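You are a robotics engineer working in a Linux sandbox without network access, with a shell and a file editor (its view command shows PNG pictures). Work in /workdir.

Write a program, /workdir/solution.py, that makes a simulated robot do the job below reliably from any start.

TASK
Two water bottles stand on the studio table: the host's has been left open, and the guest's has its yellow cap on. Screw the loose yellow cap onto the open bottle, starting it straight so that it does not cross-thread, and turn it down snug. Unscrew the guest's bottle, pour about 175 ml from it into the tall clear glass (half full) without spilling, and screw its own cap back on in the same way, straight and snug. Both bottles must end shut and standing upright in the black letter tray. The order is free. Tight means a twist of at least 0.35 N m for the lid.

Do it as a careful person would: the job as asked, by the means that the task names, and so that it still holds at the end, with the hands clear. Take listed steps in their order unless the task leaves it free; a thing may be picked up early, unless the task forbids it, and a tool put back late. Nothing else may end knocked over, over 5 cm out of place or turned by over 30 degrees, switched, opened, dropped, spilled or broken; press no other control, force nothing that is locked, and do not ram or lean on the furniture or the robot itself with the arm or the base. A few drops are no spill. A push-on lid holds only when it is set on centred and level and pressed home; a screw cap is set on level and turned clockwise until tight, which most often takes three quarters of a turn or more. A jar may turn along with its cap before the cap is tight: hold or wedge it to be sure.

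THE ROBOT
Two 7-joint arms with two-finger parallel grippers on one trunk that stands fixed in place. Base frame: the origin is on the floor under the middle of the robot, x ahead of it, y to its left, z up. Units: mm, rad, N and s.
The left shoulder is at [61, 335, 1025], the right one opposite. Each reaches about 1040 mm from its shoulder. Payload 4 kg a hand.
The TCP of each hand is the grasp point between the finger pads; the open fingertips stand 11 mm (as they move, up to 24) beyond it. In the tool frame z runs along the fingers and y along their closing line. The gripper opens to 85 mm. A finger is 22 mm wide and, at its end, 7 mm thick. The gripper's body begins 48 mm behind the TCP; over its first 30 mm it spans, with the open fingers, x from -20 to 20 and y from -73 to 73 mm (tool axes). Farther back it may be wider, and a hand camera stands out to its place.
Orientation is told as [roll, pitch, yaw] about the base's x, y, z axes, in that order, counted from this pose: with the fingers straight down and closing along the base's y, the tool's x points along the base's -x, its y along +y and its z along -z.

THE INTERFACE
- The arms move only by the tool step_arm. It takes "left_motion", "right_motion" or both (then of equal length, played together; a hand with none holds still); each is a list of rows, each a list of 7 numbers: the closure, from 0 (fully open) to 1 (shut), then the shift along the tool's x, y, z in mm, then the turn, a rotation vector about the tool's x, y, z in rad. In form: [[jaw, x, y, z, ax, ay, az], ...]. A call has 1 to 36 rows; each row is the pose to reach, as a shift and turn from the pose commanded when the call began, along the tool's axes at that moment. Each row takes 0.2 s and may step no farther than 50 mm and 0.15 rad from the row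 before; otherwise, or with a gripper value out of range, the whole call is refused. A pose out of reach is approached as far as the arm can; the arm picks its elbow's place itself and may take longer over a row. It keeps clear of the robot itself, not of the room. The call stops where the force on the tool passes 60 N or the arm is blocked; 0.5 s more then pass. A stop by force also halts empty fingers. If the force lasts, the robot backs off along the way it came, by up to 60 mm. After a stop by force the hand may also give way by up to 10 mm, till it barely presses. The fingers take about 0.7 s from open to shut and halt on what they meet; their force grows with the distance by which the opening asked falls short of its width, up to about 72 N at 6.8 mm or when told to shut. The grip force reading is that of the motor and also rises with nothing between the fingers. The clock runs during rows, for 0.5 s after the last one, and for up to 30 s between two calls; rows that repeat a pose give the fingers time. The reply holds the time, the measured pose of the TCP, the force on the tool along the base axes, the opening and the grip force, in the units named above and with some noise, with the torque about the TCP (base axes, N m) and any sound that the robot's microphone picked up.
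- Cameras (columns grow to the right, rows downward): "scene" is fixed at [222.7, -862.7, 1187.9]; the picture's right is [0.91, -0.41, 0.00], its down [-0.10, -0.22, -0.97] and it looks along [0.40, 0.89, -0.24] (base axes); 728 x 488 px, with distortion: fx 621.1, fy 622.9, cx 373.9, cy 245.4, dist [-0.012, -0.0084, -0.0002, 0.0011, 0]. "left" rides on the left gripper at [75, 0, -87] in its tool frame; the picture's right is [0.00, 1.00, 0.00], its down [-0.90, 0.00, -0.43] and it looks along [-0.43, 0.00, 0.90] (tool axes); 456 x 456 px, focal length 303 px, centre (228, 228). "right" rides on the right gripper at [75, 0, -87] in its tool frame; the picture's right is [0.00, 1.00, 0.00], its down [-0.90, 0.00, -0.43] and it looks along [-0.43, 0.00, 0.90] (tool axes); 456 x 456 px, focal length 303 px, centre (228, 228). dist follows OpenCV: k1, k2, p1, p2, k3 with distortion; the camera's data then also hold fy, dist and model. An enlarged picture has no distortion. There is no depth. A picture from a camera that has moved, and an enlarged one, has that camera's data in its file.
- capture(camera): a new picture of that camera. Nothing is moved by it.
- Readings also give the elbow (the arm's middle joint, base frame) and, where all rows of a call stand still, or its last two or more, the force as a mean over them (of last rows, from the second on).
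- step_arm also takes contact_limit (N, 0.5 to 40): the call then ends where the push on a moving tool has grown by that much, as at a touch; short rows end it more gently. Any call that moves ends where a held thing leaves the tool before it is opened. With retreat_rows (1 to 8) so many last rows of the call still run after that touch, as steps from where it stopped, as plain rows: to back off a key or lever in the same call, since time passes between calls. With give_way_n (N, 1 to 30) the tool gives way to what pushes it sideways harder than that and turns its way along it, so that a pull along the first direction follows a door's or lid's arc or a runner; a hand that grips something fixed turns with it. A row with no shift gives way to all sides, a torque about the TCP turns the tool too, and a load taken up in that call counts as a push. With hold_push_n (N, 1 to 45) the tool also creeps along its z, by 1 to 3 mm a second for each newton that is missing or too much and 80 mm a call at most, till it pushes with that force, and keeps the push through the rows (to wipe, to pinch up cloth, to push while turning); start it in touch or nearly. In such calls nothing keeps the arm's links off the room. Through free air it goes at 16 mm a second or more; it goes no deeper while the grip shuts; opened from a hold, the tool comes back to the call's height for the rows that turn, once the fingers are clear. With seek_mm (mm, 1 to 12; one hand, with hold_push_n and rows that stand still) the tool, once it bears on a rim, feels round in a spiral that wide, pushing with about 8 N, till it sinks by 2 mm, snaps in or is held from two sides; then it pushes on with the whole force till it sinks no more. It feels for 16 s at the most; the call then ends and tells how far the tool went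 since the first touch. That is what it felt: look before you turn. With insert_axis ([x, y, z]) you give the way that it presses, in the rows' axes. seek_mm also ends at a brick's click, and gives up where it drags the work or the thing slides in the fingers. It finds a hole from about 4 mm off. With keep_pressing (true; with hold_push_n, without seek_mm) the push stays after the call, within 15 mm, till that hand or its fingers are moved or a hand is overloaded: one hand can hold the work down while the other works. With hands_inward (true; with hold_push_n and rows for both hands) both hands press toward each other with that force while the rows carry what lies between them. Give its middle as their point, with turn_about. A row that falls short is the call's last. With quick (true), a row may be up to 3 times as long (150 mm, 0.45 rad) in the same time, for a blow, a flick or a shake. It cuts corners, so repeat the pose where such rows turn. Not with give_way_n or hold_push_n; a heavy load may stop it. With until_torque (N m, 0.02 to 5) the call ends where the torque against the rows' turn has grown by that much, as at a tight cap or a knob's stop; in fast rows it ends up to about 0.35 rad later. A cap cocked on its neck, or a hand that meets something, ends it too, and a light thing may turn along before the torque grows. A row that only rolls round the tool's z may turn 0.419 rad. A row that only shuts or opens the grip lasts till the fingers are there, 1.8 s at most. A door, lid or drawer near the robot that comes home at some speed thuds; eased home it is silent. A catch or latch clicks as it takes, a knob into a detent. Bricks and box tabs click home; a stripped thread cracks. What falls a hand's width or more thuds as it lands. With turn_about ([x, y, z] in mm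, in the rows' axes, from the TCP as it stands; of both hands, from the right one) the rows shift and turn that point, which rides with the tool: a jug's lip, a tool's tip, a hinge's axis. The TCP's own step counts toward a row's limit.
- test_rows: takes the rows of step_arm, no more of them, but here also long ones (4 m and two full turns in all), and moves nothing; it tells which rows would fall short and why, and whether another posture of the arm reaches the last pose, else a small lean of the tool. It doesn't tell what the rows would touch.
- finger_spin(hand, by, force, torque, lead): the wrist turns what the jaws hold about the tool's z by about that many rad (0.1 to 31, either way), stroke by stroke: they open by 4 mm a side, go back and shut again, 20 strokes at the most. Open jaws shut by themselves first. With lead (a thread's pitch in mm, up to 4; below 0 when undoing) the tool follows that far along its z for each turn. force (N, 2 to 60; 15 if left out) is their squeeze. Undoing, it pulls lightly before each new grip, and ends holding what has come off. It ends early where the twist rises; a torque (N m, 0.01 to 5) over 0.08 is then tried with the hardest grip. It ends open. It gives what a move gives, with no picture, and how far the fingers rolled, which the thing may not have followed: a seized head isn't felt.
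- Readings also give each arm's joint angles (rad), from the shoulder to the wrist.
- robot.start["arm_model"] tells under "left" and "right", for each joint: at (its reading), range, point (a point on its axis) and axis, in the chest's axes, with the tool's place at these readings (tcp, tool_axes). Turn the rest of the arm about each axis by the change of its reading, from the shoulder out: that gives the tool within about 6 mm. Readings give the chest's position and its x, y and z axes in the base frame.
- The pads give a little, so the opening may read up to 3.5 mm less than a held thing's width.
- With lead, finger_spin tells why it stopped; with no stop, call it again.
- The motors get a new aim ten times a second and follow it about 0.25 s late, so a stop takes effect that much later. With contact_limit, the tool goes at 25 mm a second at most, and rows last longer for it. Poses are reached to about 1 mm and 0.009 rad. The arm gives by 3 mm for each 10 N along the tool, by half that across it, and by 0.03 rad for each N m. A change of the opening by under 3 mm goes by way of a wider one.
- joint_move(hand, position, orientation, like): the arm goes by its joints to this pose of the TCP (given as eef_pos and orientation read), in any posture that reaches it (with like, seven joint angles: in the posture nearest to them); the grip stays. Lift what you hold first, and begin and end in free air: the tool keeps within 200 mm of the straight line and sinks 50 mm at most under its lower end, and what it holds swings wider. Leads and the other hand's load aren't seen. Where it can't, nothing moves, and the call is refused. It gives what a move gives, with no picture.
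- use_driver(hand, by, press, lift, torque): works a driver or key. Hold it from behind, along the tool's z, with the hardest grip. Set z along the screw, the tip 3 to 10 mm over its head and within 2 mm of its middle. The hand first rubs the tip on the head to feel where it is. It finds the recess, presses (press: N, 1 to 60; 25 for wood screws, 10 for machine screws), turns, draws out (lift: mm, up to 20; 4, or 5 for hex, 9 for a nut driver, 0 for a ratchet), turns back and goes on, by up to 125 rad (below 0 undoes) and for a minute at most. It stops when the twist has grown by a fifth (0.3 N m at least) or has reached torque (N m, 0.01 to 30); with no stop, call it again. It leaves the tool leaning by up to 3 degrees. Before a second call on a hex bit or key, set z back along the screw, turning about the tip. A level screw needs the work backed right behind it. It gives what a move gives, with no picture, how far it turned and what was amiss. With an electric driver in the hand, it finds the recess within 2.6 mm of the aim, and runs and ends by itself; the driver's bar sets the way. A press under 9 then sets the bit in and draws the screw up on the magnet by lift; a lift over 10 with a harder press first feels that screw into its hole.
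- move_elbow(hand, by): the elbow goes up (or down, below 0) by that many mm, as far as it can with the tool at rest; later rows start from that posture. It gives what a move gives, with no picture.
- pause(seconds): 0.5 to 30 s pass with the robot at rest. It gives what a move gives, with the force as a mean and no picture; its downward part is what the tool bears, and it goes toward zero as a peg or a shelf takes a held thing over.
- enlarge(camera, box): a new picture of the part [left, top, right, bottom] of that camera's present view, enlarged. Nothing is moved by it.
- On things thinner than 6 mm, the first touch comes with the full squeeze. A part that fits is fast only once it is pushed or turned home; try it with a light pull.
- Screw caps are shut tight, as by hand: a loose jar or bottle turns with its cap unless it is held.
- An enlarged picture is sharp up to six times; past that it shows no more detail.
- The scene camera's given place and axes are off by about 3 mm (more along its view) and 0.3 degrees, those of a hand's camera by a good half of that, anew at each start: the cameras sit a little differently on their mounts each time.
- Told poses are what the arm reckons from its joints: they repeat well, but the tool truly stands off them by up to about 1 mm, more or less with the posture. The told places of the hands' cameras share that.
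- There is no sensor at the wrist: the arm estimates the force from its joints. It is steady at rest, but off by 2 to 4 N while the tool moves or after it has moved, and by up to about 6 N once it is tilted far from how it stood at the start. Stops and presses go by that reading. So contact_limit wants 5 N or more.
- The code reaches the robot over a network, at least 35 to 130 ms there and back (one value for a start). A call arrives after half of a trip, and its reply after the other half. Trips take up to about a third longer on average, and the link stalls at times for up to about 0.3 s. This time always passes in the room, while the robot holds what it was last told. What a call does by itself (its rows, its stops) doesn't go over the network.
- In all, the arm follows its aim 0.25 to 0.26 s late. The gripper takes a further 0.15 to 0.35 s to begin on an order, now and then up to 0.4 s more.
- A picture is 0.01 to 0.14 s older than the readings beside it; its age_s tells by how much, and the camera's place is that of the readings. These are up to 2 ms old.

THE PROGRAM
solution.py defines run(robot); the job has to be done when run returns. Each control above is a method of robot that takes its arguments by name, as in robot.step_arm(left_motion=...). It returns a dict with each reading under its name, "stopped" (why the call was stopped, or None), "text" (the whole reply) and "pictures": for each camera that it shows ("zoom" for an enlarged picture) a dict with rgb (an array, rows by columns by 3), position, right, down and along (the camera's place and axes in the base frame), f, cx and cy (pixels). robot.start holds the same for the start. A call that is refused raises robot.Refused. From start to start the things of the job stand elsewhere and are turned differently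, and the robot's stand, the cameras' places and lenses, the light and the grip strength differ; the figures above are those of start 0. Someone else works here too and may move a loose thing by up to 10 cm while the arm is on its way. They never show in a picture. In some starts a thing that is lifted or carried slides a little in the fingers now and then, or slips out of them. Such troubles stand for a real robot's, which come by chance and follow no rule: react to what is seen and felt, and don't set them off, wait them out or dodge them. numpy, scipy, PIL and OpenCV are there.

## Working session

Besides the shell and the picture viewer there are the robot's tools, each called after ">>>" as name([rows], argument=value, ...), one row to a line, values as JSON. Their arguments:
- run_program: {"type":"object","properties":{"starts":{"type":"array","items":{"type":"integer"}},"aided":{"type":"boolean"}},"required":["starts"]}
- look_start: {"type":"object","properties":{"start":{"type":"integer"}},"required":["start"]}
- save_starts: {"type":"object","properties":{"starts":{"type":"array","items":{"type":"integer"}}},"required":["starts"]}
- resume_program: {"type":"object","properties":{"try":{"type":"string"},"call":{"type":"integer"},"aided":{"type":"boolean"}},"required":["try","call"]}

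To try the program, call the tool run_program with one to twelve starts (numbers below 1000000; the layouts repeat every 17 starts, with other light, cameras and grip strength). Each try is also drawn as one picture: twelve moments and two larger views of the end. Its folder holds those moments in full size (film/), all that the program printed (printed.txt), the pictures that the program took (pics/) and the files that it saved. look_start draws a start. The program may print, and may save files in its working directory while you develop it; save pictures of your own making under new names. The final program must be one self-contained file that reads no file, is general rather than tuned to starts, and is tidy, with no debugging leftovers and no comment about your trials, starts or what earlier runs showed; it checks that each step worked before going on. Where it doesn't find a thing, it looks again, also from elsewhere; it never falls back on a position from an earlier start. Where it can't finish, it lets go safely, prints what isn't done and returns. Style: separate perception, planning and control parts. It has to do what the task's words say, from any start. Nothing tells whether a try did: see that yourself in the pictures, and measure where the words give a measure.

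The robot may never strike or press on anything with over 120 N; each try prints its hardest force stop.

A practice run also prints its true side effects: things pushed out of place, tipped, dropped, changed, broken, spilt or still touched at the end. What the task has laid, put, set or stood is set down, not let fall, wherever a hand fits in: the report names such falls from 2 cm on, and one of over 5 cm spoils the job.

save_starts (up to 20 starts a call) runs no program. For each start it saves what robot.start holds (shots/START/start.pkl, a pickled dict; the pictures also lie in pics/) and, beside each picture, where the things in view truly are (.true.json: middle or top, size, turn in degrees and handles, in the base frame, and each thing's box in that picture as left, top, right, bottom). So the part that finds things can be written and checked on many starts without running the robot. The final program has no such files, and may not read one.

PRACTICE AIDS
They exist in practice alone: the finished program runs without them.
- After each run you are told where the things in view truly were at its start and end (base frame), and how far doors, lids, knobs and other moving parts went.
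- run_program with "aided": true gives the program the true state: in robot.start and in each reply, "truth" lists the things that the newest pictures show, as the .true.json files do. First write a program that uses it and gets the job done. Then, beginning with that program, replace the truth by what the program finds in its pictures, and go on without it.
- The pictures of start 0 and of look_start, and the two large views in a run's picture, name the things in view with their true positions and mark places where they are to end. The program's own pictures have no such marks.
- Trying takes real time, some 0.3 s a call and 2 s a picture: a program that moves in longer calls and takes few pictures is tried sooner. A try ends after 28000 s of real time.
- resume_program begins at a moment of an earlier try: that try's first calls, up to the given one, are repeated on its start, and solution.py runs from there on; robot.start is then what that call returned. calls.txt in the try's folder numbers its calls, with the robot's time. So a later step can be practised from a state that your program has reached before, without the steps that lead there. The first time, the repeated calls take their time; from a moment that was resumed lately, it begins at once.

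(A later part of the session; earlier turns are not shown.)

```bash
cd /workdir && cat src/p4*
```

```text
# ---------------------------------------------------------------- planning

SHOULDERS = {"left": np.array([61.0, 335.0, 1025.0]), "right": np.array([61.0, -335.0, 1025.0])}
UPPER_ARM, FOREARM, HAND_LENGTH = 420.8, 314.3, 309.5
JOINT_LIMITS = np.array([3.05, 2.2, 3.05, 2.53, 3.05, 2.04, 3.05])

SAFE_HEIGHT = 1100.0
BODY_GRIP = 115.0       # TCP over the bottle's foot when the body is held
CAP_GRIP = 26.0         # TCP over the cap's lower edge when the cap is held
HOVER = 70.0            # how far above a grip from the top the hand looks
STAND_OFF = 75.0        # how far behind a grip from the side the hand looks
HOLD_PITCH = deg(12)
LOW_CARRY = TABLE + 35
HIGH_CARRY = TABLE + TRAY_WALL + 22
POUR_CARRY = TABLE + GLASS_HEIGHT + 25
READY_TILT = deg(55)    # no water runs yet
MOST_TILT = deg(86)
POUR_LEVEL = GLASS_FLOOR + 175e3 / (np.pi * GLASS_BORE ** 2)
# The tilt of a full bottle in degrees, and the level in the glass at which it stops running.
POUR_CURVE = np.array([(68, 13), (74, 25), (77, 35), (80, 51), (82, 64), (84, 81), (86, 100)])


def side_frame(yaw, pitch):
    """Tool axes with the fingers toward `yaw` and `pitch` below level, the camera on top."""
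    along = np.cos(pitch) * heading(yaw) - np.sin(pitch) * UP
    across = heading(yaw - np.pi / 2)
    return np.column_stack([np.cross(across, along), across, along])


def top_frame(yaw):
    return side_frame(yaw, np.pi / 2)


def upright(yaw):
    """Axes of an upright thing that share their y with a hand that heads toward `yaw`."""
    return turn(UP, yaw + np.pi)


def bearing(start, end):
    return float(np.arctan2(end[1] - start[1], end[0] - start[0]))


def wrap(angle):
    return (angle + np.pi) % (2 * np.pi) - np.pi


def posture(side, position, frame):
    """Joint angles that reach a pose with the elbow up."""
    arm = position - HAND_LENGTH * frame[:, 2] - SHOULDERS[side]
    swing = np.arctan2(arm[1], arm[0])
    bend = np.arccos(np.clip((arm @ arm - UPPER_ARM ** 2 - FOREARM ** 2)
                             / (2 * UPPER_ARM * FOREARM), -1, 1))
    lift = (np.arctan2(np.hypot(*arm[:2]), arm[2])
            - np.arctan2(FOREARM * np.sin(bend), UPPER_ARM + FOREARM * np.cos(bend)))
    wrist = (turn(UP, swing) @ turn([0, 1, 0], lift + bend)).T @ frame @ np.diag([-1, -1, 1])
    twist, flex = np.arctan2(wrist[1, 2], wrist[0, 2]), np.arccos(np.clip(wrist[2, 2], -1, 1))
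    roll = np.arctan2(wrist[2, 1], -wrist[2, 0])
    if abs(twist) > np.pi / 2 or (side == "left" and frame[2, 2] > -0.4):
        twist, flex, roll = wrap(twist + np.pi), -flex, wrap(roll + np.pi)
    sign = 1 if side == "left" else -1
    return np.array([-sign * swing, lift, 0, bend, sign * twist, flex, sign * roll])


def slack(side, poses):
    """The least room that any joint has left in any of the poses."""
    angles = np.array([posture(side, *pose) for pose in poses])
    return min((JOINT_LIMITS - np.abs(angles)).min(), angles[:, 3].min() - 0.2)


def room(points, radii, obstacles):
    """The least horizontal distance between some discs and the bottles or glass at `obstacles`."""
    if not len(obstacles):
        return np.inf
    apart = np.linalg.norm(np.asarray(points)[:, None, :2] - np.array(obstacles)[:, :2], axis=2)
    return float((apart.min(1) - radii).min()) - BOTTLE_RADIUS


def hand_room(grip, yaw, obstacles, stand_off=0.0):
    """Room round the left hand, wrist and forearm when they hold a bottle from the side."""
    back = np.arange(0, HAND_LENGTH + stand_off, 20)
    hand = grip - back[:, None] * heading(yaw)
    forearm = hand[-1] + np.array([[40], [80], [120]]) * heading(bearing(hand[-1], SHOULDERS["left"]))
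    radii = np.append(np.where(back < 100 + stand_off, 72, 52), [50, 45, 35])
    return room(np.vstack([hand, forearm]), radii, obstacles)


def strain(joint_slack, free_room):
    """What a plan costs for coming near the joints' limits or other things; inf if it cannot go."""
    if joint_slack < 0.02 or free_room < 8:
        return np.inf
    return 4 * max(0, 1 - joint_slack / 0.3) ** 2 + 4 * max(0, 1 - free_room / 70) ** 2


def cheapest(options, what):
    cost, choice = min(options, key=lambda option: option[0], default=(np.inf, None))
    if cost == np.inf:
        raise Trouble(f"no way to {what}")
    return choice


def hold_poses(foot, yaw):
    """The left hand's poses above, before and round a bottle's body."""
    grip, frame = foot + BODY_GRIP * UP, side_frame(yaw, HOLD_PITCH)
    before = grip - STAND_OFF * heading(yaw) + 25 * UP
    return (at_height(before, SAFE_HEIGHT), frame), (before, frame), (grip, frame)


def hold_options(foot, obstacles):
    for yaw in deg(np.arange(-90, -19, 5)):
        poses = hold_poses(foot, yaw)
        level = (at_height(poses[1][0], 960), poses[1][1])
        cost = strain(slack("left", (*poses, level)), hand_room(foot, yaw, obstacles, STAND_OFF))
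        yield cost + 0.3 * abs(yaw - bearing(SHOULDERS["left"], foot)), yaw


def plan_hold(foot, obstacles):
    """The heading from which the left hand best holds a bottle."""
    return cheapest(hold_options(foot, obstacles), "hold the bottle")


def top_slack(side, foot, heights):
    frame = top_frame(bearing(SHOULDERS[side], foot))
    return slack(side, [(at_height(foot, z), frame) for z in heights])


def plan_spot(tray, wish, obstacles):
    """A place in the tray, near `wish`, at which both hands can work on a bottle; and the heading."""
    options = []
    for x, y in product(range(-50, 51, 25), range(-100, 101, 25)):
        foot = tray.place(x, y)
        cost = strain(top_slack("right", foot, (980, SAFE_HEIGHT)), room([foot], 75, obstacles))
        if cost < np.inf:
            hold, yaw = min(hold_options(foot, obstacles))
            options.append((cost + hold + gap((x, y), wish) / 60, (foot, yaw)))
    return cheapest(options, "work on the bottle in the tray")


def trace(corners, step):
    """Evenly spaced points along a line with corners."""
    corners = np.array(corners, float)
    ends = np.append(0, np.cumsum(np.linalg.norm(np.diff(corners, axis=0), axis=1)))
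    along = np.linspace(0, ends[-1], int(ends[-1] / step) + 2)
    return np.column_stack([np.interp(along, ends, column) for column in corners.T])


def plan_route(start, goal, yaws, tray, obstacles, from_side):
    """Corners of the way that a bottle's foot takes: as low as it can be, and on the robot's side."""
    far = max(start[0], goal[0]) + 10
    vias = product(np.arange(far, tray.centre[0] - 180, -30),
                   np.arange(min(start[1], goal[1]) - 30, max(start[1], goal[1]) + 60, 30))
    walls, options = tray.walls(), []
    for via in [[], *([at_height(point, TABLE)] for point in vias)]:
        corners = [at_height(point, TABLE) for point in (start, *via, goal)]
        points = trace(corners, 15)
        free, joints = room(points, BOTTLE_RADIUS, obstacles), 1.0
        if from_side:
            stages = list(zip(points, np.linspace(*yaws, len(points))))[::4]
            free = min(free, *(hand_room(point, yaw, obstacles) for point, yaw in stages))
            joints = slack("left", [hold_poses(at_height(point, HIGH_CARRY), yaw)[2]
                                    for point, yaw in stages])
        low = room(points, 0, walls) > 22
        length = sum(gap(a, b) for a, b in zip(corners, corners[1:]))
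        options.append((strain(joints, free) + length / 100 + 2 * (not low),
                        [at_height(point, LOW_CARRY if low else HIGH_CARRY) for point in corners]))
    return cheapest(options, "carry the bottle")


def plan_cap_pick(foot, tray, obstacles):
    """The heading at which the right hand has most room round a cap that lies at `foot`."""
    ahead, options = bearing(SHOULDERS["right"], foot), []
    body = np.array([[0, 0, 0], [75, 0, 0], [-30, 0, 0], [0, 40, 0], [0, -40, 0]])
    fingers = np.array([[0, y, 0] for y in (-36, -18, 0, 18, 36)])
    for yaw in ahead + deg(np.arange(-150, 151, 15)):
        frame = turn(UP, yaw).T
        free = min(room(foot + body @ frame, np.array([46, 32, 32, 25, 25]), obstacles),
                   room(foot + fingers @ frame, 12 - BOTTLE_RADIUS, tray.walls()))
        options.append((strain(1, free + 6) + 0.2 * abs(yaw - ahead), yaw))
    return cheapest(options, "reach the cap")


def pour_pose(load, glass, yaw, tilt):
    """The hand's pose that tilts its bottle over the glass with the lip as low as is safe."""
    forward = heading(yaw + np.pi / 2)
    profile = trace([(MOUTH_RADIUS, MOUTH_HEIGHT), (14, 211), (17, 196), (14, 188),
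                     (BOTTLE_RADIUS, 128), (BOTTLE_RADIUS, 0)], 2)
    out, up = (profile - profile[0]).T
    angle = max(tilt, READY_TILT)
    ahead = 3 + out * np.cos(angle) + up * np.sin(angle)
    drop = out * np.sin(angle) - up * np.cos(angle)
    near_rim = np.minimum(ahead + GLASS_RADIUS + 7, 0) * 4
    lip_z = max((drop + near_rim).max() + TABLE + GLASS_HEIGHT + 9, drop.max() + HIGH_CARRY - 5)
    lip = load.foot + load.axes @ [0, -MOUTH_RADIUS, MOUTH_HEIGHT]

    def frame(angle):
        return turn(heading(yaw), -angle) @ upright(yaw) @ load.axes.T

    position = at_height(glass + 3 * forward, lip_z) - frame(angle) @ lip
    early = max(0.0, 1 - tilt / READY_TILT)
    position[2] += early * (POUR_CARRY - (frame(0) @ load.foot)[2] - position[2])
    return position, frame(tilt)


def flight_options(start, goal, obstacles):
    """Ways between two (foot, heading) stages for a bottle that is held high from the side."""
    for share, turned, out in product((0.5, 0.0, 1.0), (0.5, 0.0, 1.0), (0, 30, 60)):
        via = (start[0] + share * (goal[0] - start[0]) + [out, 0, 0],
               start[1] + turned * (goal[1] - start[1]))
        stages = [(a[0] + k * (b[0] - a[0]), a[1] + k * (b[1] - a[1]))
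                  for a, b in ((start, via), (via, goal)) for k in (0.2, 0.4, 0.6, 0.8, 1.0)]
        joints = slack("left", [hold_poses(*stage)[2] for stage in stages[:-1]])
        free = room([foot for foot, _ in stages], BOTTLE_RADIUS, obstacles)
        yield strain(joints, free) + out / 60 + abs(share - turned), (via, goal)


def plan_flight(start, goal, obstacles):
    return cheapest(flight_options(start, goal, obstacles), "carry the bottle across")


def plan_pour(load, glass, start, obstacles):
    """The stages that bring a bottle beside the glass; the last has the heading at which to pour."""
    options = []
    for yaw in deg(np.arange(-115, -24, 5)):
        poses = [pour_pose(load, glass, yaw, tilt) for tilt in np.linspace(0, MOST_TILT, 7)]
        position, frame = poses[0]
        body = glass - np.array([[60], [120], [180]]) * heading(yaw + np.pi / 2)
        free = min(room(body, BOTTLE_RADIUS, obstacles), hand_room(position, yaw, obstacles))
        cost = strain(slack("left", poses), free) + abs(yaw - deg(-65))
        if cost < np.inf:
            ways = flight_options(start, (position + frame @ load.foot, yaw), obstacles)
            options += [(cost + way, stages) for way, stages in ways]
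    return cheapest(options, "pour")


def tilt_for(level):
    return deg(np.interp(level, *POUR_CURVE.T[::-1]))


def level_at(tilt):
    return np.interp(np.degrees(tilt), *POUR_CURVE.T)


def aim(position, target, above_axis=0.0):
    """A pose from which the hand's camera shows a target, that angle above its picture's middle."""
    yaw, pitch = bearing(position, target), 0.0
    for _ in range(3):
        eye = position + side_frame(yaw, pitch) @ CAMERA_PLACE
        pitch = np.arctan2(eye[2] - target[2], gap(eye, target)) - CAMERA_DIP + above_axis
    return position, side_frame(yaw, pitch)


def glass_watch_pose(glass, spot, tray):
    """Where the right hand watches the glass, past the cap that it holds and clear of the left."""
    x = min(glass[0] + 60, tray.centre[0] + 70)
    return aim(np.array([x, spot[1] - 210, SAFE_HEIGHT]), glass + GLASS_HEIGHT / 2 * UP, deg(14))


def lookouts(side):
    """Poses from which a hand's camera sees its half of the table; the later ones are spares."""
    sign = 1 if side == "left" else -1
    places = [(370, 130, -10, 55), (370, 420, 0, 55), (330, 280, 0, 45), (400, 620, 5, 55),
              (480, 400, 0, 65), (480, 130, -10, 65)]
    return [(np.array([x, sign * y, 1190.0]), side_frame(sign * deg(yaw), deg(pitch)))
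            for x, y, yaw, pitch in places]


def rest_pose(side, tray):
    """A pose out of the other hand's way; the right hand has the tray in view from there."""
    if side == "left":
        return np.array([330.0, 520.0, 1230.0]), side_frame(0, deg(55))
    return aim(np.array([320.0, -300.0, 1290.0]), tray.centre, deg(17))
```

```bash
cd /workdir && cat src/p5*
```

```text
# ---------------------------------------------------------------- control

OPEN, ROUND_BODY, ROUND_CAP, LOOSE_ON_CAP = 0.0, 0.1, 0.42, 0.53
ON_BODY, ON_CAP, HARD_ON_CAP = 0.39, 0.71, 0.73
BODY_WIDTHS, CAP_WIDTHS = (54.5, 66.0), (28.5, 35.0)
MOST_LEAN = deg(10)
REFERENCE = np.diag([-1.0, 1.0, -1.0])


@dataclass(eq=False)
class Thing:
    """A cap or a bottle, known by its yellow part, and where it last stood."""
    name: str
    shape: tuple
    foot: np.ndarray = None


@dataclass
class Load:
    """How a held thing sits in the hand, in the tool's axes."""
    thing: Thing
    by_body: bool
    yaw: float                  # the hand's heading when it gripped
    foot: np.ndarray
    axes: np.ndarray
    misfit: np.ndarray = 0.0    # how far its yellow part looks off when it is in its place
    slid: np.ndarray = 0.0
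    lean: float = 0.0

    @property
    def shape(self):
        return OPEN_NECK if self.by_body else self.thing.shape

    def has_slid(self, distance):
        return np.linalg.norm(self.slid) > distance

    def follow(self, shift):
        """Account for a shift of the yellow part: a body slides along itself and swings about the grip."""
        self.slid = self.slid + shift
        if not self.by_body:
            self.foot = self.foot + shift
            return
        across, _, along = shift @ self.axes
        lean = np.clip(self.lean + across / (shape_middle(OPEN_NECK) - BODY_GRIP), -MOST_LEAN, MOST_LEAN)
        swing = turn(self.axes[:, 1], lean - self.lean)
        self.foot = swing @ (self.foot + along * self.axes[:, 2])
        self.axes, self.lean = swing @ self.axes, lean


def ease(rows):
    """Shares of a way that starts and ends slowly and is nowhere faster than one of `rows` rows."""
    count = int(rows * np.pi / 2) + 1
    return (1 - np.cos(np.pi * np.arange(1, count + 1) / count)) / 2


class Hand:
    """One arm with its gripper and camera."""

    def __init__(self, robot, side, readings):
        self.robot, self.side, self.readings = robot, side, readings
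        self.jaw = OPEN
        self.load = None
        self.at_rest = False
        self.eye = Eye(robot, self)

    def read(self, name):
        return np.array(self.readings[f"{self.side}_{name}"], float)

    @property
    def position(self):
        return self.read("eef_pos")

    @property
    def frame(self):
        return Rotation.from_euler("xyz", self.read("orientation")).as_matrix() @ REFERENCE

    @property
    def yaw(self):
        return wrap(bearing((0, 0), self.frame[:, 1]) + np.pi / 2)

    @property
    def sideways(self):
        return self.frame[2, 2] > -0.5

    # Moving

    def call(self, control, **arguments):
        """Use a control of the robot; returns why it stopped early, or None."""
        reply = getattr(self.robot, control)(**arguments)
        self.readings.update(reply)
        self.at_rest = control == "pause"
        if self.load and self.read("grip_force") < 8:
            thing = self.load.thing
            thing.foot, self.load = at_height(self.load_foot, thing.foot[2]), None
            raise Trouble(f"the {thing.name} slipped out of the {self.side} hand")
        return reply["stopped"]

    def pause(self, seconds):
        self.call("pause", seconds=seconds)

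    def settle(self):
        if not self.at_rest:
            self.pause(0.5)

    def play(self, poses, **options):
        """Pass through poses, one to a row; returns why the hand stopped early, or None."""
        position, frame = self.position, self.frame
        for first in range(0, len(poses), 36):
            rows, spin = [], np.zeros(3)
            for target, axes in poses[first:first + 36]:
                short = Rotation.from_matrix(frame.T @ axes).as_rotvec()
                long = short - 2 * np.pi * short / max(np.linalg.norm(short), 1e-9)
                spin = min(short, long, key=lambda way: np.linalg.norm(way - spin))
                rows.append([self.jaw, *map(float, frame.T @ (target - position)), *map(float, spin)])
            stopped = self.call("step_arm", **{f"{self.side}_motion": rows}, **options)
            if stopped:
                return stopped
            position, frame = target, axes
        return None

    def check_arrival(self, position, stopped):
        if stopped or np.linalg.norm(self.position - position) > 8:
            raise Trouble(f"the {self.side} hand did not get through: {stopped or 'out of reach'}")

    def follow(self, poses):
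        """Pass through poses, which has to bring the hand to the last one."""
        self.check_arrival(poses[-1][0], self.play(poses))

    def line(self, position, frame, step, eased=True):
        """Poses on the straight way to a pose."""
        start, axes = self.position, self.frame
        spin = Rotation.from_matrix(axes.T @ frame).as_rotvec()
        rows = max(np.linalg.norm(position - start) / step, np.linalg.norm(spin) / 0.14)
        shares = ease(rows) if eased else np.linspace(0, 1, int(rows) + 2)[1:]
        return [(start + share * (position - start), axes @ turn(spin, share)) for share in shares]

    def go(self, position, frame=None):
        frame = self.frame if frame is None else frame
        self.follow(self.line(position, frame, 25 if self.load else 45))

    def go_exactly(self, position, frame):
        for _ in range(3):
            self.go(position, frame)
            if gap(self.position, position) < 0.4:
                return

    def try_swing(self, position, frame):
        angles = Rotation.from_matrix(frame @ REFERENCE).as_euler("xyz")
        try:
            stopped = self.call("joint_move", hand=self.side, position=position.tolist(),
                                orientation=angles.tolist(),
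                                like=posture(self.side, position, frame).tolist())
        except self.robot.Refused:
            return False
        self.check_arrival(position, stopped)
        return True

    def swing(self, position, frame):
        """Go to a pose high above the table, if possible by the joints and with the elbow up."""
        if self.try_swing(position, frame):
            return
        between = at_height((self.position + position) / 2, SAFE_HEIGHT + 40)
        plain = side_frame(bearing(SHOULDERS[self.side], between), deg(75))
        if not (self.try_swing(between, plain) and self.try_swing(position, frame)):
            self.go(position, frame)

    def feel(self, position, frame=None, step=1.5, limit=6):
        """Move gently toward a pose; returns whether the hand met something on the way."""
        frame = self.frame if frame is None else frame
        return bool(self.play(self.line(position, frame, step, eased=False), contact_limit=limit))

    def creep(self, position, frame):
        """Move to a pose beside or round a thing, where nothing should be met."""
        if self.feel(position, frame, 5, 9) and self.feel(position, frame, 2, 9):
            raise Trouble(f"the {self.side} hand met something on its way in")

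    def roll_poses(self, angle, step, rise=0.0):
        """Poses that turn the hand anticlockwise, seen from above, about the thing that it holds."""
        position, frame = self.position, self.frame
        pivot = self.load_foot if self.load else position
        turns = np.linspace(0, angle, int(abs(angle) / step) + 2)[1:]
        return [(pivot + turn(UP, a) @ (position - pivot) + rise * a * UP, turn(UP, a) @ frame)
                for a in turns]

    def withdraw(self):
        """Rise clear of everything, first opening and backing off if nothing is held."""
        if not self.load and self.sideways and self.position[2] < SAFE_HEIGHT - 20:
            self.release(OPEN)
            self.go(self.position - STAND_OFF * heading(self.yaw))
        elif not self.load and self.jaw > LOOSE_ON_CAP:
            self.release(LOOSE_ON_CAP)
        if self.position[2] < SAFE_HEIGHT - 5:
            self.go(at_height(self.position, SAFE_HEIGHT))

    # Gripping

    def set_jaw(self, jaw):
        if jaw != self.jaw:
            self.jaw = jaw
            self.play([(self.position, self.frame)])

    def release(self, jaw):
        self.load = None
        self.set_jaw(jaw)

    def take(self, thing, jaw):
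        """Grip a thing that stands upright between the fingers."""
        self.set_jaw(jaw)
        self.pause(0.5)
        width, (least, most) = self.read("grip_width"), BODY_WIDTHS if self.sideways else CAP_WIDTHS
        if not least < width < most or self.read("grip_force") < 12:
            raise Trouble(f"the {self.side} hand did not get hold of the {thing.name}")
        foot = self.frame.T @ (thing.foot - self.position) * [1, 0, 1]
        self.load = Load(thing, self.sideways, self.yaw, foot, self.frame.T @ upright(self.yaw))

    @property
    def load_foot(self):
        return self.position + self.frame @ self.load.foot

    @property
    def load_axis(self):
        return self.frame @ self.load.axes[:, 2]

    def sight_load(self):
        """How far the held thing's yellow part looks off its known place; a bottle's body gives."""
        load = self.load
        squash = min(1.0, self.read("grip_width") / (2 * BOTTLE_RADIUS - 1)) if load.by_body else 1.0
        view = self.eye.close_in_hand(load.foot + shape_middle(load.shape) * load.axes[:, 2], 64)
        for drop in (0, 22, 44) if view else ():
            foot = load.foot - drop * load.axes[:, 2]
            seen, support = fit_yellow(view, load.shape, foot, load.axes * [1, squash, 1], 12.0)
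            if support > 0.5:
                return (seen - load.foot) * [1, 0, 1]
        raise Trouble(f"the {load.thing.name} is not to be seen in the {self.side} hand")

    def learn_load(self):
        """See where a cap sits in the fingers, or how a bottle looks that has not yet been lifted."""
        if self.load.shape is CAP:
            self.load.foot += self.sight_load()
        else:
            self.load.misfit = self.sight_load()

    def check_load(self):
        """Look at the held thing and note how it has slid; returns whether it has."""
        load = self.load
        shift = self.sight_load() - load.misfit
        if np.linalg.norm(shift) < (0.7 if load.shape is CAP else 3.0):
            return False
        print(f"The {load.thing.name} has slid by {np.linalg.norm(shift):.1f} mm.")
        load.follow(shift)
        return True

    # Carrying

    def pose_for(self, foot, yaw):
        """The pose that puts the held thing upright with its foot at `foot`."""
        frame = upright(yaw) @ self.load.axes.T
        return foot - frame @ self.load.foot, frame

    def carry(self, corners, yaw=None):
        """Take the held thing's foot along a line with corners, turning to `yaw` on the way."""
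        points, start = trace([self.load_foot, *corners], 1), self.yaw
        change = 0.0 if yaw is None else wrap(yaw - start)
        if self.load_axis[2] < np.cos(deg(2)):
            self.go(*self.pose_for(points[0], start))
        self.follow([self.pose_for(points[round(share * (len(points) - 1))], start + share * change)
                     for share in ease(max(len(points) / 22, abs(change) / 0.1))])

    def fly(self, stages):
        for foot, yaw in stages:
            self.carry([foot], yaw)

    def set_down(self, foot):
        """Lower the held thing until it stands at `foot`."""
        self.carry([foot + 25 * UP])
        self.check_load()
        self.carry([foot + 7 * UP])
        for _ in range(3):
            if self.feel(*self.pose_for(foot - 9 * UP, self.yaw)) and self.load_foot[2] < foot[2] + 5:
                self.load.thing.foot = at_height(self.load_foot, foot[2])
                return
        raise Trouble(f"the {self.load.thing.name} did not come to stand")

    def feel_down(self, floor):
        """Lower the held thing by touch alone, however it may hang, and let go of it."""
        goal = self.position + (floor - 9 - self.load_foot[2]) * UP
        if self.feel(goal, step=3):
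            self.feel(goal, step=1)
        if self.load_foot[2] > floor + 45:
            raise Trouble(f"something is in the way of the {self.load.thing.name}")
        self.load.thing.foot = at_height(self.load_foot, floor)
        self.release(OPEN if self.sideways else ROUND_CAP)
```

```bash
cd /workdir && head -c 29000 src/p6*
```

```text
SURVEY_AREA = ((250.0, -650.0), (880.0, 720.0))
THREAD_LEAD = 4.0 / (2 * np.pi)
HALF_ROLL = 2.6     # how far the right wrist rolls to either side
SNUG = 0.55
ATTEMPTS = 5


class Job:
    """What is known of the table, and the steps of the job."""

    def __init__(self, robot):
        readings = dict(robot.start)
        self.mishaps = (Trouble, robot.Refused)
        self.left, self.right = (Hand(robot, side, readings) for side in ("left", "right"))
        self.host = Thing("host's bottle", OPEN_NECK)
        self.guest = Thing("guest's bottle", SHUT_NECK)
        self.caps = {self.host: Thing("host's cap", CAP), self.guest: Thing("guest's cap", CAP)}
        self.tray = self.glass = self.cap_place = None
        self.served = self.calibrated = False
        self.snug = {self.guest}

    # Finding things

    def floor_at(self, point):
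        return TRAY_FLOOR if self.tray and self.tray.contains(point) else TABLE

    def obstacles(self, *apart_from):
        standing = [b.foot for b in (self.host, self.guest) if b not in apart_from]
        return [foot for foot in (*standing, self.glass) if foot is not None]

    def in_tray(self, bottle):
        return self.tray.contains(bottle.foot, BOTTLE_RADIUS + 5)

    def rest(self, hand):
        pose = rest_pose(hand.side, self.tray)
        if np.linalg.norm(hand.position - pose[0]) > 10:
            hand.withdraw()
            hand.swing(*pose)

    def spot(self, hand, thing, view=None):
        """Look for a thing from where the hand is, first at its last place; True if it was found."""
        def places():
            if thing.foot is not None:
                yield thing.foot
            found = yellow_candidates(view or hand.eye.wide(), thing.shape, TABLE)
            if thing.foot is not None:
                found.sort(key=lambda foot: gap(foot, thing.foot))
            others = [b.foot for b in (self.host, self.guest) if b is not thing and b.foot is not None]
            yield from [foot for foot in found if room([foot], 0, others) > 5][:3]

        for place in places():
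            foot = hand.eye.measure(thing.shape, at_height(place, self.floor_at(place)),
                                    check_top=place is not thing.foot)
            if foot is not None:
                thing.foot = at_height(foot, self.floor_at(foot))
                return True
        return False

    def look_round(self, thing):
        """Take both hands from lookout to lookout until one of them sees a thing."""
        self.put_back()
        hands = (self.left, self.right) if thing.foot[1] > 0 else (self.right, self.left)
        for hand in hands:
            self.rest(hand)
        for hand in hands:
            for pose in lookouts(hand.side):
                hand.swing(*pose)
                if self.spot(hand, thing):
                    self.rest(hand)
                    return
            self.rest(hand)
        raise Trouble(f"the {thing.name} is nowhere to be seen")

    def home_in(self, hand, thing, pose_over):
        """Bring a hand over a thing until a look from there finds it where it was expected."""
        for _ in range(5):
            expected = thing.foot
            hand.swing(*pose_over(expected))
            if not self.spot(hand, thing):
                self.look_round(thing)
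            elif gap(thing.foot, expected) < 12:
                return
            print(f"The {thing.name} is {gap(thing.foot, expected):.0f} mm from where it was.")
        raise Trouble(f"the {thing.name} does not stay in its place")

    def survey(self):
        """Find the bottles, the loose cap, the tray and the glass."""
        things, views = (self.host, self.guest, self.caps[self.host]), []
        for index in range(len(lookouts("left"))):
            for hand in (self.left, self.right):
                (hand.go if index else hand.swing)(*lookouts(hand.side)[index])
                views.append(hand.eye.wide())
                for thing in things:
                    if thing.foot is None:
                        self.spot(hand, thing, views[-1])
            if index == 0:
                continue
            if self.tray is None:
                self.tray = locate_tray(views, *SURVEY_AREA, deg(np.arange(-45, 45.1, 1.5)))
            if self.tray and all(thing.foot is not None for thing in things) and self.pick_glass(views):
                return
        raise Trouble("not everything that the job needs is in sight")

    def look_into(self, place, reach):
        """Let the empty left hand look down into what may be the glass; returns whether it is."""
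        if place[1] < 100:
            self.rest(self.right)
        self.left.swing(*aim(at_height(place - [70, 0, 0], SAFE_HEIGHT + 20), place + GLASS_HEIGHT * UP))
        foot = self.left.eye.measure_glass(place, reach)
        if foot is not None:
            self.glass = foot
        return foot is not None

    def pick_glass(self, views):
        """Try the places that look most like the glass in some views."""
        bottles = [self.host.foot, self.guest.foot]
        places = [foot for score, foot in glass_candidates(views, *SURVEY_AREA, 1.5)
                  if score > 0.15 and room([foot], 0, bottles) > 20 and not self.tray.contains(foot)]
        return any(self.look_into(place, 12) for place in places[:3])

    def find_glass(self):
        """Make sure of the glass's place with the empty left hand."""
        if self.look_into(self.glass, 25):
            return
        views = []
        for pose in lookouts("left"):
            self.left.swing(*pose)
            views.append(self.left.eye.wide())
            if len(views) > 1 and self.pick_glass(views):
                return
        raise Trouble("the glass is nowhere to be seen")

    def check_tray(self):
        """Let the resting right hand look at the tray again; returns whether it has been moved."""
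        old = self.tray
        tray = locate_tray([self.right.eye.wide()], old.centre[:2] - 350, old.centre[:2] + 350,
                           old.yaw + deg(np.arange(-30, 30.1, 1.5)))
        if tray and (gap(tray.centre, old.centre) > 12 or abs(tray.yaw - old.yaw) > deg(4)):
            print("The tray has been moved.")
            self.tray = tray
        return self.tray is not old

    # Holding and carrying bottles

    def hold(self, bottle):
        """Grip a standing bottle's body with the left hand."""
        hand = self.left
        hand.release(OPEN)
        self.home_in(hand, bottle, lambda foot: hold_poses(foot, plan_hold(foot, self.obstacles(bottle)))[0])
        hand.go(*hold_poses(bottle.foot, hand.yaw)[1])
        self.close_on(bottle)

    def close_on(self, bottle):
        """Centre the open left hand on the bottle that stands before or in it, and grip."""
        hand = self.left
        foot = hand.eye.measure(bottle.shape, bottle.foot)
        if foot is None:
            raise Trouble(f"the {bottle.name} is not in front of the left hand")
        bottle.foot = at_height(foot, bottle.foot[2])
        hand.creep(*hold_poses(bottle.foot, hand.yaw)[2])
        hand.take(bottle, ON_BODY)
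        hand.learn_load()

    def regrip(self, bottle):
        """Let a bottle that has just been set down find its own upright, and hold it again."""
        self.left.release(ROUND_BODY)
        self.left.pause(0.7)
        self.close_on(bottle)

    def hold_by_cap(self, bottle):
        """Grip a shut bottle's cap from above with the left hand."""
        hand, height = self.left, CAP_SEAT + CAP_GRIP - 2
        hand.release(ROUND_CAP)
        self.home_in(hand, bottle, lambda foot: (at_height(foot, SAFE_HEIGHT - 20), top_frame(0)))
        hand.go(bottle.foot + (height + 35) * UP, top_frame(0))
        foot = hand.eye.measure(bottle.shape, bottle.foot)
        if foot is None:
            raise Trouble(f"the {bottle.name} is not under the left hand")
        bottle.foot = at_height(foot, bottle.foot[2])
        hand.creep(bottle.foot + height * UP, top_frame(0))
        hand.take(bottle, HARD_ON_CAP)
        hand.learn_load()

    def lift(self, bottle):
        """Raise the held bottle a little and see that it has come along."""
        hand = self.left
        hand.carry([at_height(hand.load_foot, LOW_CARRY)])
        hand.check_load()
        if hand.load.has_slid(14 if hand.load.by_body else 6):
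            raise Trouble(f"the {bottle.name} is sliding out of the left hand")

    def carry_over(self, foot, yaw):
        """Bring the lifted bottle over a place, round or above whatever stands in the way."""
        hand, bottle = self.left, self.left.load.thing
        here, obstacles = hand.load_foot, self.obstacles(bottle)
        if here[2] > POUR_CARRY - 20:
            bottles = [place for place in obstacles if place is not self.glass]
            hand.fly(plan_flight((here, hand.yaw), (at_height(foot, POUR_CARRY), yaw), bottles))
            return
        route = plan_route(here, foot, (hand.yaw, yaw), self.tray, obstacles, hand.load.by_body)
        if abs(route[0][2] - here[2]) > 10:
            hand.carry(route[:1])
        hand.carry(route[1:], yaw)

    def put_in_tray(self, bottle):
        """Carry the lifted bottle to a place in the tray where both hands can work on it."""
        hand, wish = self.left, (50, -100) if bottle is self.host else (0, 60)
        for _ in range(3):
            foot, yaw = plan_spot(self.tray, wish, self.obstacles(bottle))
            self.carry_over(foot, yaw if hand.load.by_body else hand.yaw)
            if not self.check_tray():
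                hand.set_down(foot)
                return
        raise Trouble("the tray does not stay in its place")

    def hold_in_tray(self, bottle):
        """End with the bottle standing in the tray and the left hand round it."""
        hand = self.left
        if hand.load:
            return
        self.rest(self.right)
        self.check_tray()
        by_cap = top_slack("left", bottle.foot, (980, SAFE_HEIGHT - 20)) > 0.1
        if not self.in_tray(bottle) and bottle.shape is SHUT_NECK and by_cap:
            self.find_glass()
            self.hold_by_cap(bottle)
            self.lift(bottle)
            self.put_in_tray(bottle)
            hand.release(ROUND_CAP)
            hand.withdraw()
        if bottle is self.guest:
            self.find_glass()
        self.hold(bottle)
        if not self.in_tray(bottle):
            self.lift(bottle)
            self.put_in_tray(bottle)
            self.regrip(bottle)

    def put_back(self):
        """Stand what the left hand holds where it last stood, and let go."""
        hand = self.left
        if hand.load:
            foot = hand.load.thing.foot
            if gap(hand.load_foot, foot) > 25:
                self.carry_over(foot, hand.load.yaw)
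            hand.feel_down(foot[2])
        hand.withdraw()

    # Caps

    def measure_neck(self, bottle):
        """Where a bottle stands, as the right hand sees it from above."""
        foot = self.right.eye.measure(bottle.shape, bottle.foot)
        if foot is None:
            raise Trouble(f"the neck of the {bottle.name} cannot be made out")
        return foot

    def calibrate(self, bottle):
        """Find where the right camera truly sits, from two looks at a neck with the wrist rolled."""
        hand = self.right
        first, first_frame = self.measure_neck(bottle), hand.frame
        hand.follow(hand.roll_poses(-HALF_ROLL, 0.14))
        second = self.measure_neck(bottle)
        error = np.linalg.solve((first_frame - hand.frame)[:2, :2], (first - second)[:2])
        if np.linalg.norm(error) > 6:
            raise Trouble(f"two looks at the {bottle.name} do not agree")
        hand.eye.place -= [*error, bottle.foot[2] - (first[2] + second[2]) / 2]
        self.calibrated = True

    def pick_cap(self, cap):
        """Pick a lying cap up with the right hand."""
        hand = self.right
        hand.release(ROUND_CAP)
        self.home_in(hand, cap, lambda foot: (
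            at_height(foot, SAFE_HEIGHT), top_frame(plan_cap_pick(foot, self.tray, self.obstacles()))))
        frame = top_frame(hand.yaw)
        hand.go(cap.foot + (CAP_GRIP + 40) * UP, frame)
        foot = hand.eye.measure(CAP, cap.foot)
        if foot is None:
            raise Trouble(f"the {cap.name} is not under the right hand")
        self.cap_place = cap.foot = at_height(foot, cap.foot[2])
        hand.creep(cap.foot + CAP_GRIP * UP, frame)
        hand.take(cap, ON_CAP)
        hand.learn_load()
        hand.go(hand.position + 15 * UP)
        hand.check_load()
        if hand.load.has_slid(4):
            hand.feel_down(cap.foot[2])
            raise Trouble(f"the {cap.name} was sliding out of the right hand")
        hand.withdraw()

    def fetch_cap(self, bottle):
        """Get the held bottle's cap into the right hand, from its neck or from where it lies."""
        hand = self.right
        yaw = bearing(SHOULDERS["right"], bottle.foot) - HALF_ROLL * self.calibrated
        hand.release(ROUND_CAP)
        hand.swing(bottle.foot + (CAP_SEAT + CAP_GRIP + HOVER) * UP, top_frame(yaw))
        self.left.release(ROUND_BODY)
        capped = yellow_on_top(hand.eye.close(bottle.foot + MOUTH_HEIGHT * UP, 64), bottle.foot)
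        bottle.shape = SHUT_NECK if capped else OPEN_NECK
        if not self.calibrated:
            self.calibrate(bottle)
        bottle.foot = at_height(self.measure_neck(bottle), bottle.foot[2])
        self.left.take(bottle, ON_BODY)
        if capped:
            self.unscrew(bottle)
        else:
            hand.withdraw()
            self.pick_cap(self.caps[bottle])

    def grip_on_neck(self, bottle, roll, jaw):
        """Roll the opened right hand round the cap on a neck, and grip it level and centred."""
        hand, cap = self.right, self.caps[bottle]
        cap.foot = at_height(bottle.foot, hand.load_foot[2])
        hand.release(LOOSE_ON_CAP)
        hand.go(cap.foot + CAP_GRIP * UP, top_frame(hand.yaw))
        if roll:
            hand.follow(hand.roll_poses(roll, 0.14))
        hand.take(cap, jaw)

    def unscrew(self, bottle):
        """Take the cap off the held bottle with the right hand, which hovers over it."""
        hand, cap = self.right, self.caps[bottle]
        frame, cap.foot = top_frame(hand.yaw), bottle.foot + CAP_SEAT * UP
        hand.go(cap.foot + (CAP_GRIP + 20) * UP, frame)
        hand.creep(cap.foot + CAP_GRIP * UP, frame)
        hand.take(cap, HARD_ON_CAP)
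        self.snug.discard(bottle)
        bottle.shape = OPEN_NECK
        for _ in range(3):
            hand.follow(hand.roll_poses(0.4, 0.05, THREAD_LEAD))
            hand.follow(hand.roll_poses(2 * HALF_ROLL - 0.4, 0.14, THREAD_LEAD + 0.2))
            if not hand.feel(hand.position + 14 * UP, limit=8):
                break
            self.grip_on_neck(bottle, -2 * HALF_ROLL, HARD_ON_CAP)
        else:
            raise Trouble(f"the cap does not come off the {bottle.name}")
        hand.withdraw()
        hand.learn_load()

    def lower_cap(self, bottle):
        """Lower the held cap onto the neck under it; returns whether it has gone over the mouth."""
        hand = self.right
        goal = hand.pose_for(bottle.foot + (CAP_SEAT - 3) * UP, hand.yaw)
        return any(hand.feel(*goal, step=1.0) and self.cap_is_on(bottle) for _ in range(2))

    def cap_is_on(self, bottle):
        return self.right.load_foot[2] < bottle.foot[2] + CAP_SEAT + 7

    def seat_cap(self, bottle):
        """Set the held cap level and centred on the neck; the left hand gives the bottle play for that."""
        hand, yaw = self.right, bearing(SHOULDERS["right"], bottle.foot) + HALF_ROLL
        hand.swing(at_height(bottle.foot, SAFE_HEIGHT), top_frame(yaw))
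        hand.go(*hand.pose_for(bottle.foot + (CAP_SEAT + HOVER) * UP, yaw))
        self.left.release(ROUND_BODY)
        bottle.foot = at_height(self.measure_neck(bottle), bottle.foot[2])
        hand.check_load()
        above = bottle.foot + (MOUTH_HEIGHT + 4) * UP
        hand.go(*hand.pose_for(above + 12 * UP, yaw))
        hand.check_load()
        hand.go_exactly(*hand.pose_for(above, yaw))
        on = self.lower_cap(bottle)
        self.left.take(bottle, ON_BODY)
        if not on:
            hand.play([(hand.position, hand.frame)] * 3, hold_push_n=8, seek_mm=4)
            if not self.cap_is_on(bottle):
                raise Trouble(f"the cap does not go onto the {bottle.name}")
        if hand.load.has_slid(1.5):
            self.grip_on_neck(bottle, 0.0, ON_CAP)

    def run_down(self, bottle):
        """Turn the seated cap clockwise to the end of its thread; returns by how much."""
        hand, turned = self.right, 0.0
        for _ in range(3):
            for angle, step in ((4.1, 0.14), (1.2, 0.04)):
                start = hand.yaw
                stopped = hand.play(hand.roll_poses(-angle, step), hold_push_n=6, until_torque=0.45)
                turned += (start - hand.yaw + 0.3) % (2 * np.pi) - 0.3
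                if stopped:
                    return turned
            self.grip_on_neck(bottle, 2 * HALF_ROLL, ON_CAP)
        raise Trouble(f"the cap does not take the thread of the {bottle.name}")

    def tighten(self, bottle):
        """Turn the cap on in small steps until the hand feels a snug twist at rest."""
        hand = self.right
        hand.pause(0.5)
        slack_twist = hand.read("moment")[2]
        for _ in range(20):
            hand.play(hand.roll_poses(-0.014, 0.03))
            hand.pause(0.5)
            twist = hand.read("moment")[2] - slack_twist
            if twist > SNUG:
                return twist
        raise Trouble(f"the cap of the {bottle.name} does not get snug")

    def open_up(self, bottle):
        """End with the open bottle in the tray and in the left hand, and its cap in the right."""
        hand = self.right
        if hand.load and hand.load.thing is not self.caps[bottle]:
            self.lay_cap_down()
        self.hold_in_tray(bottle)
        if not hand.load:
            self.fetch_cap(bottle)
            self.hold_in_tray(bottle)

    def shut(self, bottle):
        """End with the bottle in the tray under its own cap, snug, and the hands off it."""
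        hand = self.right
        self.open_up(bottle)
        self.seat_cap(bottle)
        turned = self.run_down(bottle)
        if turned < deg(200):
            raise Trouble(f"the cap of the {bottle.name} jams after {np.degrees(turned):.0f} degrees")
        twist = self.tighten(bottle)
        hand.release(LOOSE_ON_CAP)
        hand.go(bottle.foot + (CAP_SEAT + CAP_GRIP + HOVER) * UP)
        self.left.release(OPEN)
        if hand.eye.measure(SHUT_NECK, bottle.foot, check_top=True) is None:
            raise Trouble(f"the cap of the {bottle.name} does not look straight")
        print(f"The {bottle.name} is shut: {np.degrees(turned):.0f} degrees, {twist:.2f} N m.")
        bottle.shape = SHUT_NECK
        self.snug.add(bottle)
        self.rest(hand)
        self.left.withdraw()

    def lay_cap_down(self):
        """Lay the cap that the right hand holds where a cap has lain before."""
        hand, place = self.right, self.cap_place
        if place is None:
            raise Trouble("no free place for a cap is known")
        hand.swing(at_height(place, SAFE_HEIGHT), top_frame(plan_cap_pick(place, self.tray, self.obstacles())))
        hand.carry([place + 25 * UP])
        hand.feel_down(place[2])
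        hand.withdraw()

    # Pouring

    def watch_glass(self):
        """Let the right hand look at the glass; returns whether it stands where it was thought to."""
        eye, near = self.right.eye, self.glass
        foot = eye.measure_glass(near)
        if foot is None:
            places = glass_candidates([eye.wide()], near[:2] - 130, near[:2] + 130, 1.5)[:4]
            found = (eye.measure_glass(place, 12) for _, place in places)
            foot = next((foot for foot in found if foot is not None), None)
        if foot is None:
            raise Trouble("the glass is out of sight")
        if gap(foot, near) < 14:
            return True
        print("The glass has been moved.")
        self.glass = foot
        return False

    def bring_to_glass(self, bottle):
        """Hold the open bottle upright beside the glass's rim; returns the hand's heading."""
        hand = self.left
        self.right.swing(*glass_watch_pose(self.glass, bottle.foot, self.tray))
        self.lift(bottle)
        hand.carry([at_height(hand.load_foot, POUR_CARRY)])
        for _ in range(5):
            stages = plan_pour(hand.load, self.glass, (hand.load_foot, hand.yaw), [self.host.foot])
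            hand.fly(stages)
            if not hand.check_load() and self.watch_glass():
                return stages[-1][1]
        raise Trouble("the bottle and the glass do not stay in their places")

    def tilt(self, yaw, end, step):
        """Turn the held bottle over the glass to a tilt, by at most `step` a row."""
        hand = self.left
        start = np.arctan2(hand.load_axis @ heading(yaw + np.pi / 2), hand.load_axis[2])
        hand.go(*pour_pose(hand.load, self.glass, yaw, start))
        hand.follow([pour_pose(hand.load, self.glass, yaw, angle)
                     for angle in np.linspace(start, end, int(abs(end - start) / step) + 2)[1:]])

    def fill_glass(self, yaw):
        """Pour most of the water, see how high it stands, and top it up."""
        eye, middle = self.right.eye, self.glass + GLASS_HEIGHT / 2 * UP
        before = eye.close(middle, 190)
        glass = locate_glass(before, self.glass, 20)
        if glass is None or gap(glass, self.glass) > 16:
            raise Trouble("the glass is not under the bottle")
        self.tilt(yaw, tilt_for(GLASS_FLOOR) - deg(3), deg(1))
        lag = 0.0
        for goal in (POUR_LEVEL - 40, POUR_LEVEL - 16, POUR_LEVEL, POUR_LEVEL, POUR_LEVEL):
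            tilt = tilt_for(goal + lag)
            self.left.check_load()
            self.tilt(yaw, tilt, deg(0.25))
            self.left.pause(5.0)
            expected = level_at(tilt) - lag
            level = water_level(before, eye.close(middle, 190), glass, expected) or expected
            print(f"tilt {np.degrees(tilt):.1f} expected {expected:.1f} level {level:.1f}")
            lag = level_at(tilt) - level
            if level > POUR_LEVEL - 3.5:
                self.served = True
                print(f"The glass holds about {np.pi * GLASS_BORE ** 2 * (level - GLASS_FLOOR) / 1e3:.0f} ml.")
                return
        raise Trouble("the glass does not fill")

    def pour(self, bottle):
        """Pour from the open, held bottle and stand it in the tray again."""
        hand = self.left
        yaw = self.bring_to_glass(bottle)
        try:
            self.tilt(yaw, READY_TILT, deg(3))
            self.fill_glass(yaw)
        finally:
            if hand.load:
                self.tilt(yaw, READY_TILT, deg(3))
                hand.pause(1.5)
                self.tilt(yaw, 0.0, deg(3))
        self.rest(self.right)
        hand.check_load()
        if self.check_tray():
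            self.put_in_tray(bottle)
        else:
            self.carry_over(bottle.foot, hand.load.yaw)
            hand.set_down(bottle.foot)
        self.regrip(bottle)

    # The job

    def cap_host(self):
        if self.host not in self.snug:
            self.shut(self.host)

    def serve_guest(self):
        if not self.served:
            self.open_up(self.guest)
            self.regrip(self.guest)
            self.pour(self.guest)

    def cap_guest(self):
        if self.guest not in self.snug:
            self.shut(self.guest)

    def tidy(self):
        """See that both bottles still stand in the tray, and bring back one that does not."""
        self.put_back()
        self.rest(self.left)
        self.rest(self.right)
        self.check_tray()
        for bottle in (self.host, self.guest):
            if not self.spot(self.right, bottle):
                self.look_round(bottle)
            if not self.in_tray(bottle):
                self.hold_in_tray(bottle)
                self.put_back()
                self.rest(self.left)

    def recover(self):
        """Bring both hands to where any step can begin; a cap that is free stays in the hand."""
        hand = self.right
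        if hand.load and hand.position[2] < SAFE_HEIGHT - 20 and hand.feel(hand.position + 14 * UP, limit=8):
            hand.release(LOOSE_ON_CAP)
        hand.withdraw()
        if self.tray:
            self.rest(hand)
            self.put_back()

    def persist(self, step):
        """Do a step, beginning it anew when something goes wrong; returns whether it got done."""
        for _ in range(ATTEMPTS):
            try:
                step()
                return True
            except self.mishaps as mishap:
                print(f"Trouble: {mishap}.")
            for _ in range(3):
                try:
                    self.recover()
                    break
                except self.mishaps as mishap:
                    print(f"Trouble: {mishap}.")
        return False

    def left_undone(self):
        undone = [] if self.served else ["the glass is not poured"]
        for bottle in (self.host, self.guest):
            if bottle not in self.snug:
                undone.append(f"the {bottle.name} has not been shut snug")
            if self.tray is None or bottle.foot is None or not self.in_tray(bottle):
                undone.append(f"the {bottle.name} is not in the tray")
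        return undone


def run(robot):
    job = Job(robot)
    checked = job.persist(job.survey)
    if checked:
        for step in (job.cap_host, job.serve_guest, job.cap_guest):
            job.persist(step)
        if job.right.load:
            job.persist(job.lay_cap_down)
        checked = job.persist(job.tidy)
    undone = job.left_undone() + ["the bottles could not be checked"] * (not checked)
    print("Not done: " + "; ".join(undone) + "." if undone else "The job is done.")
```

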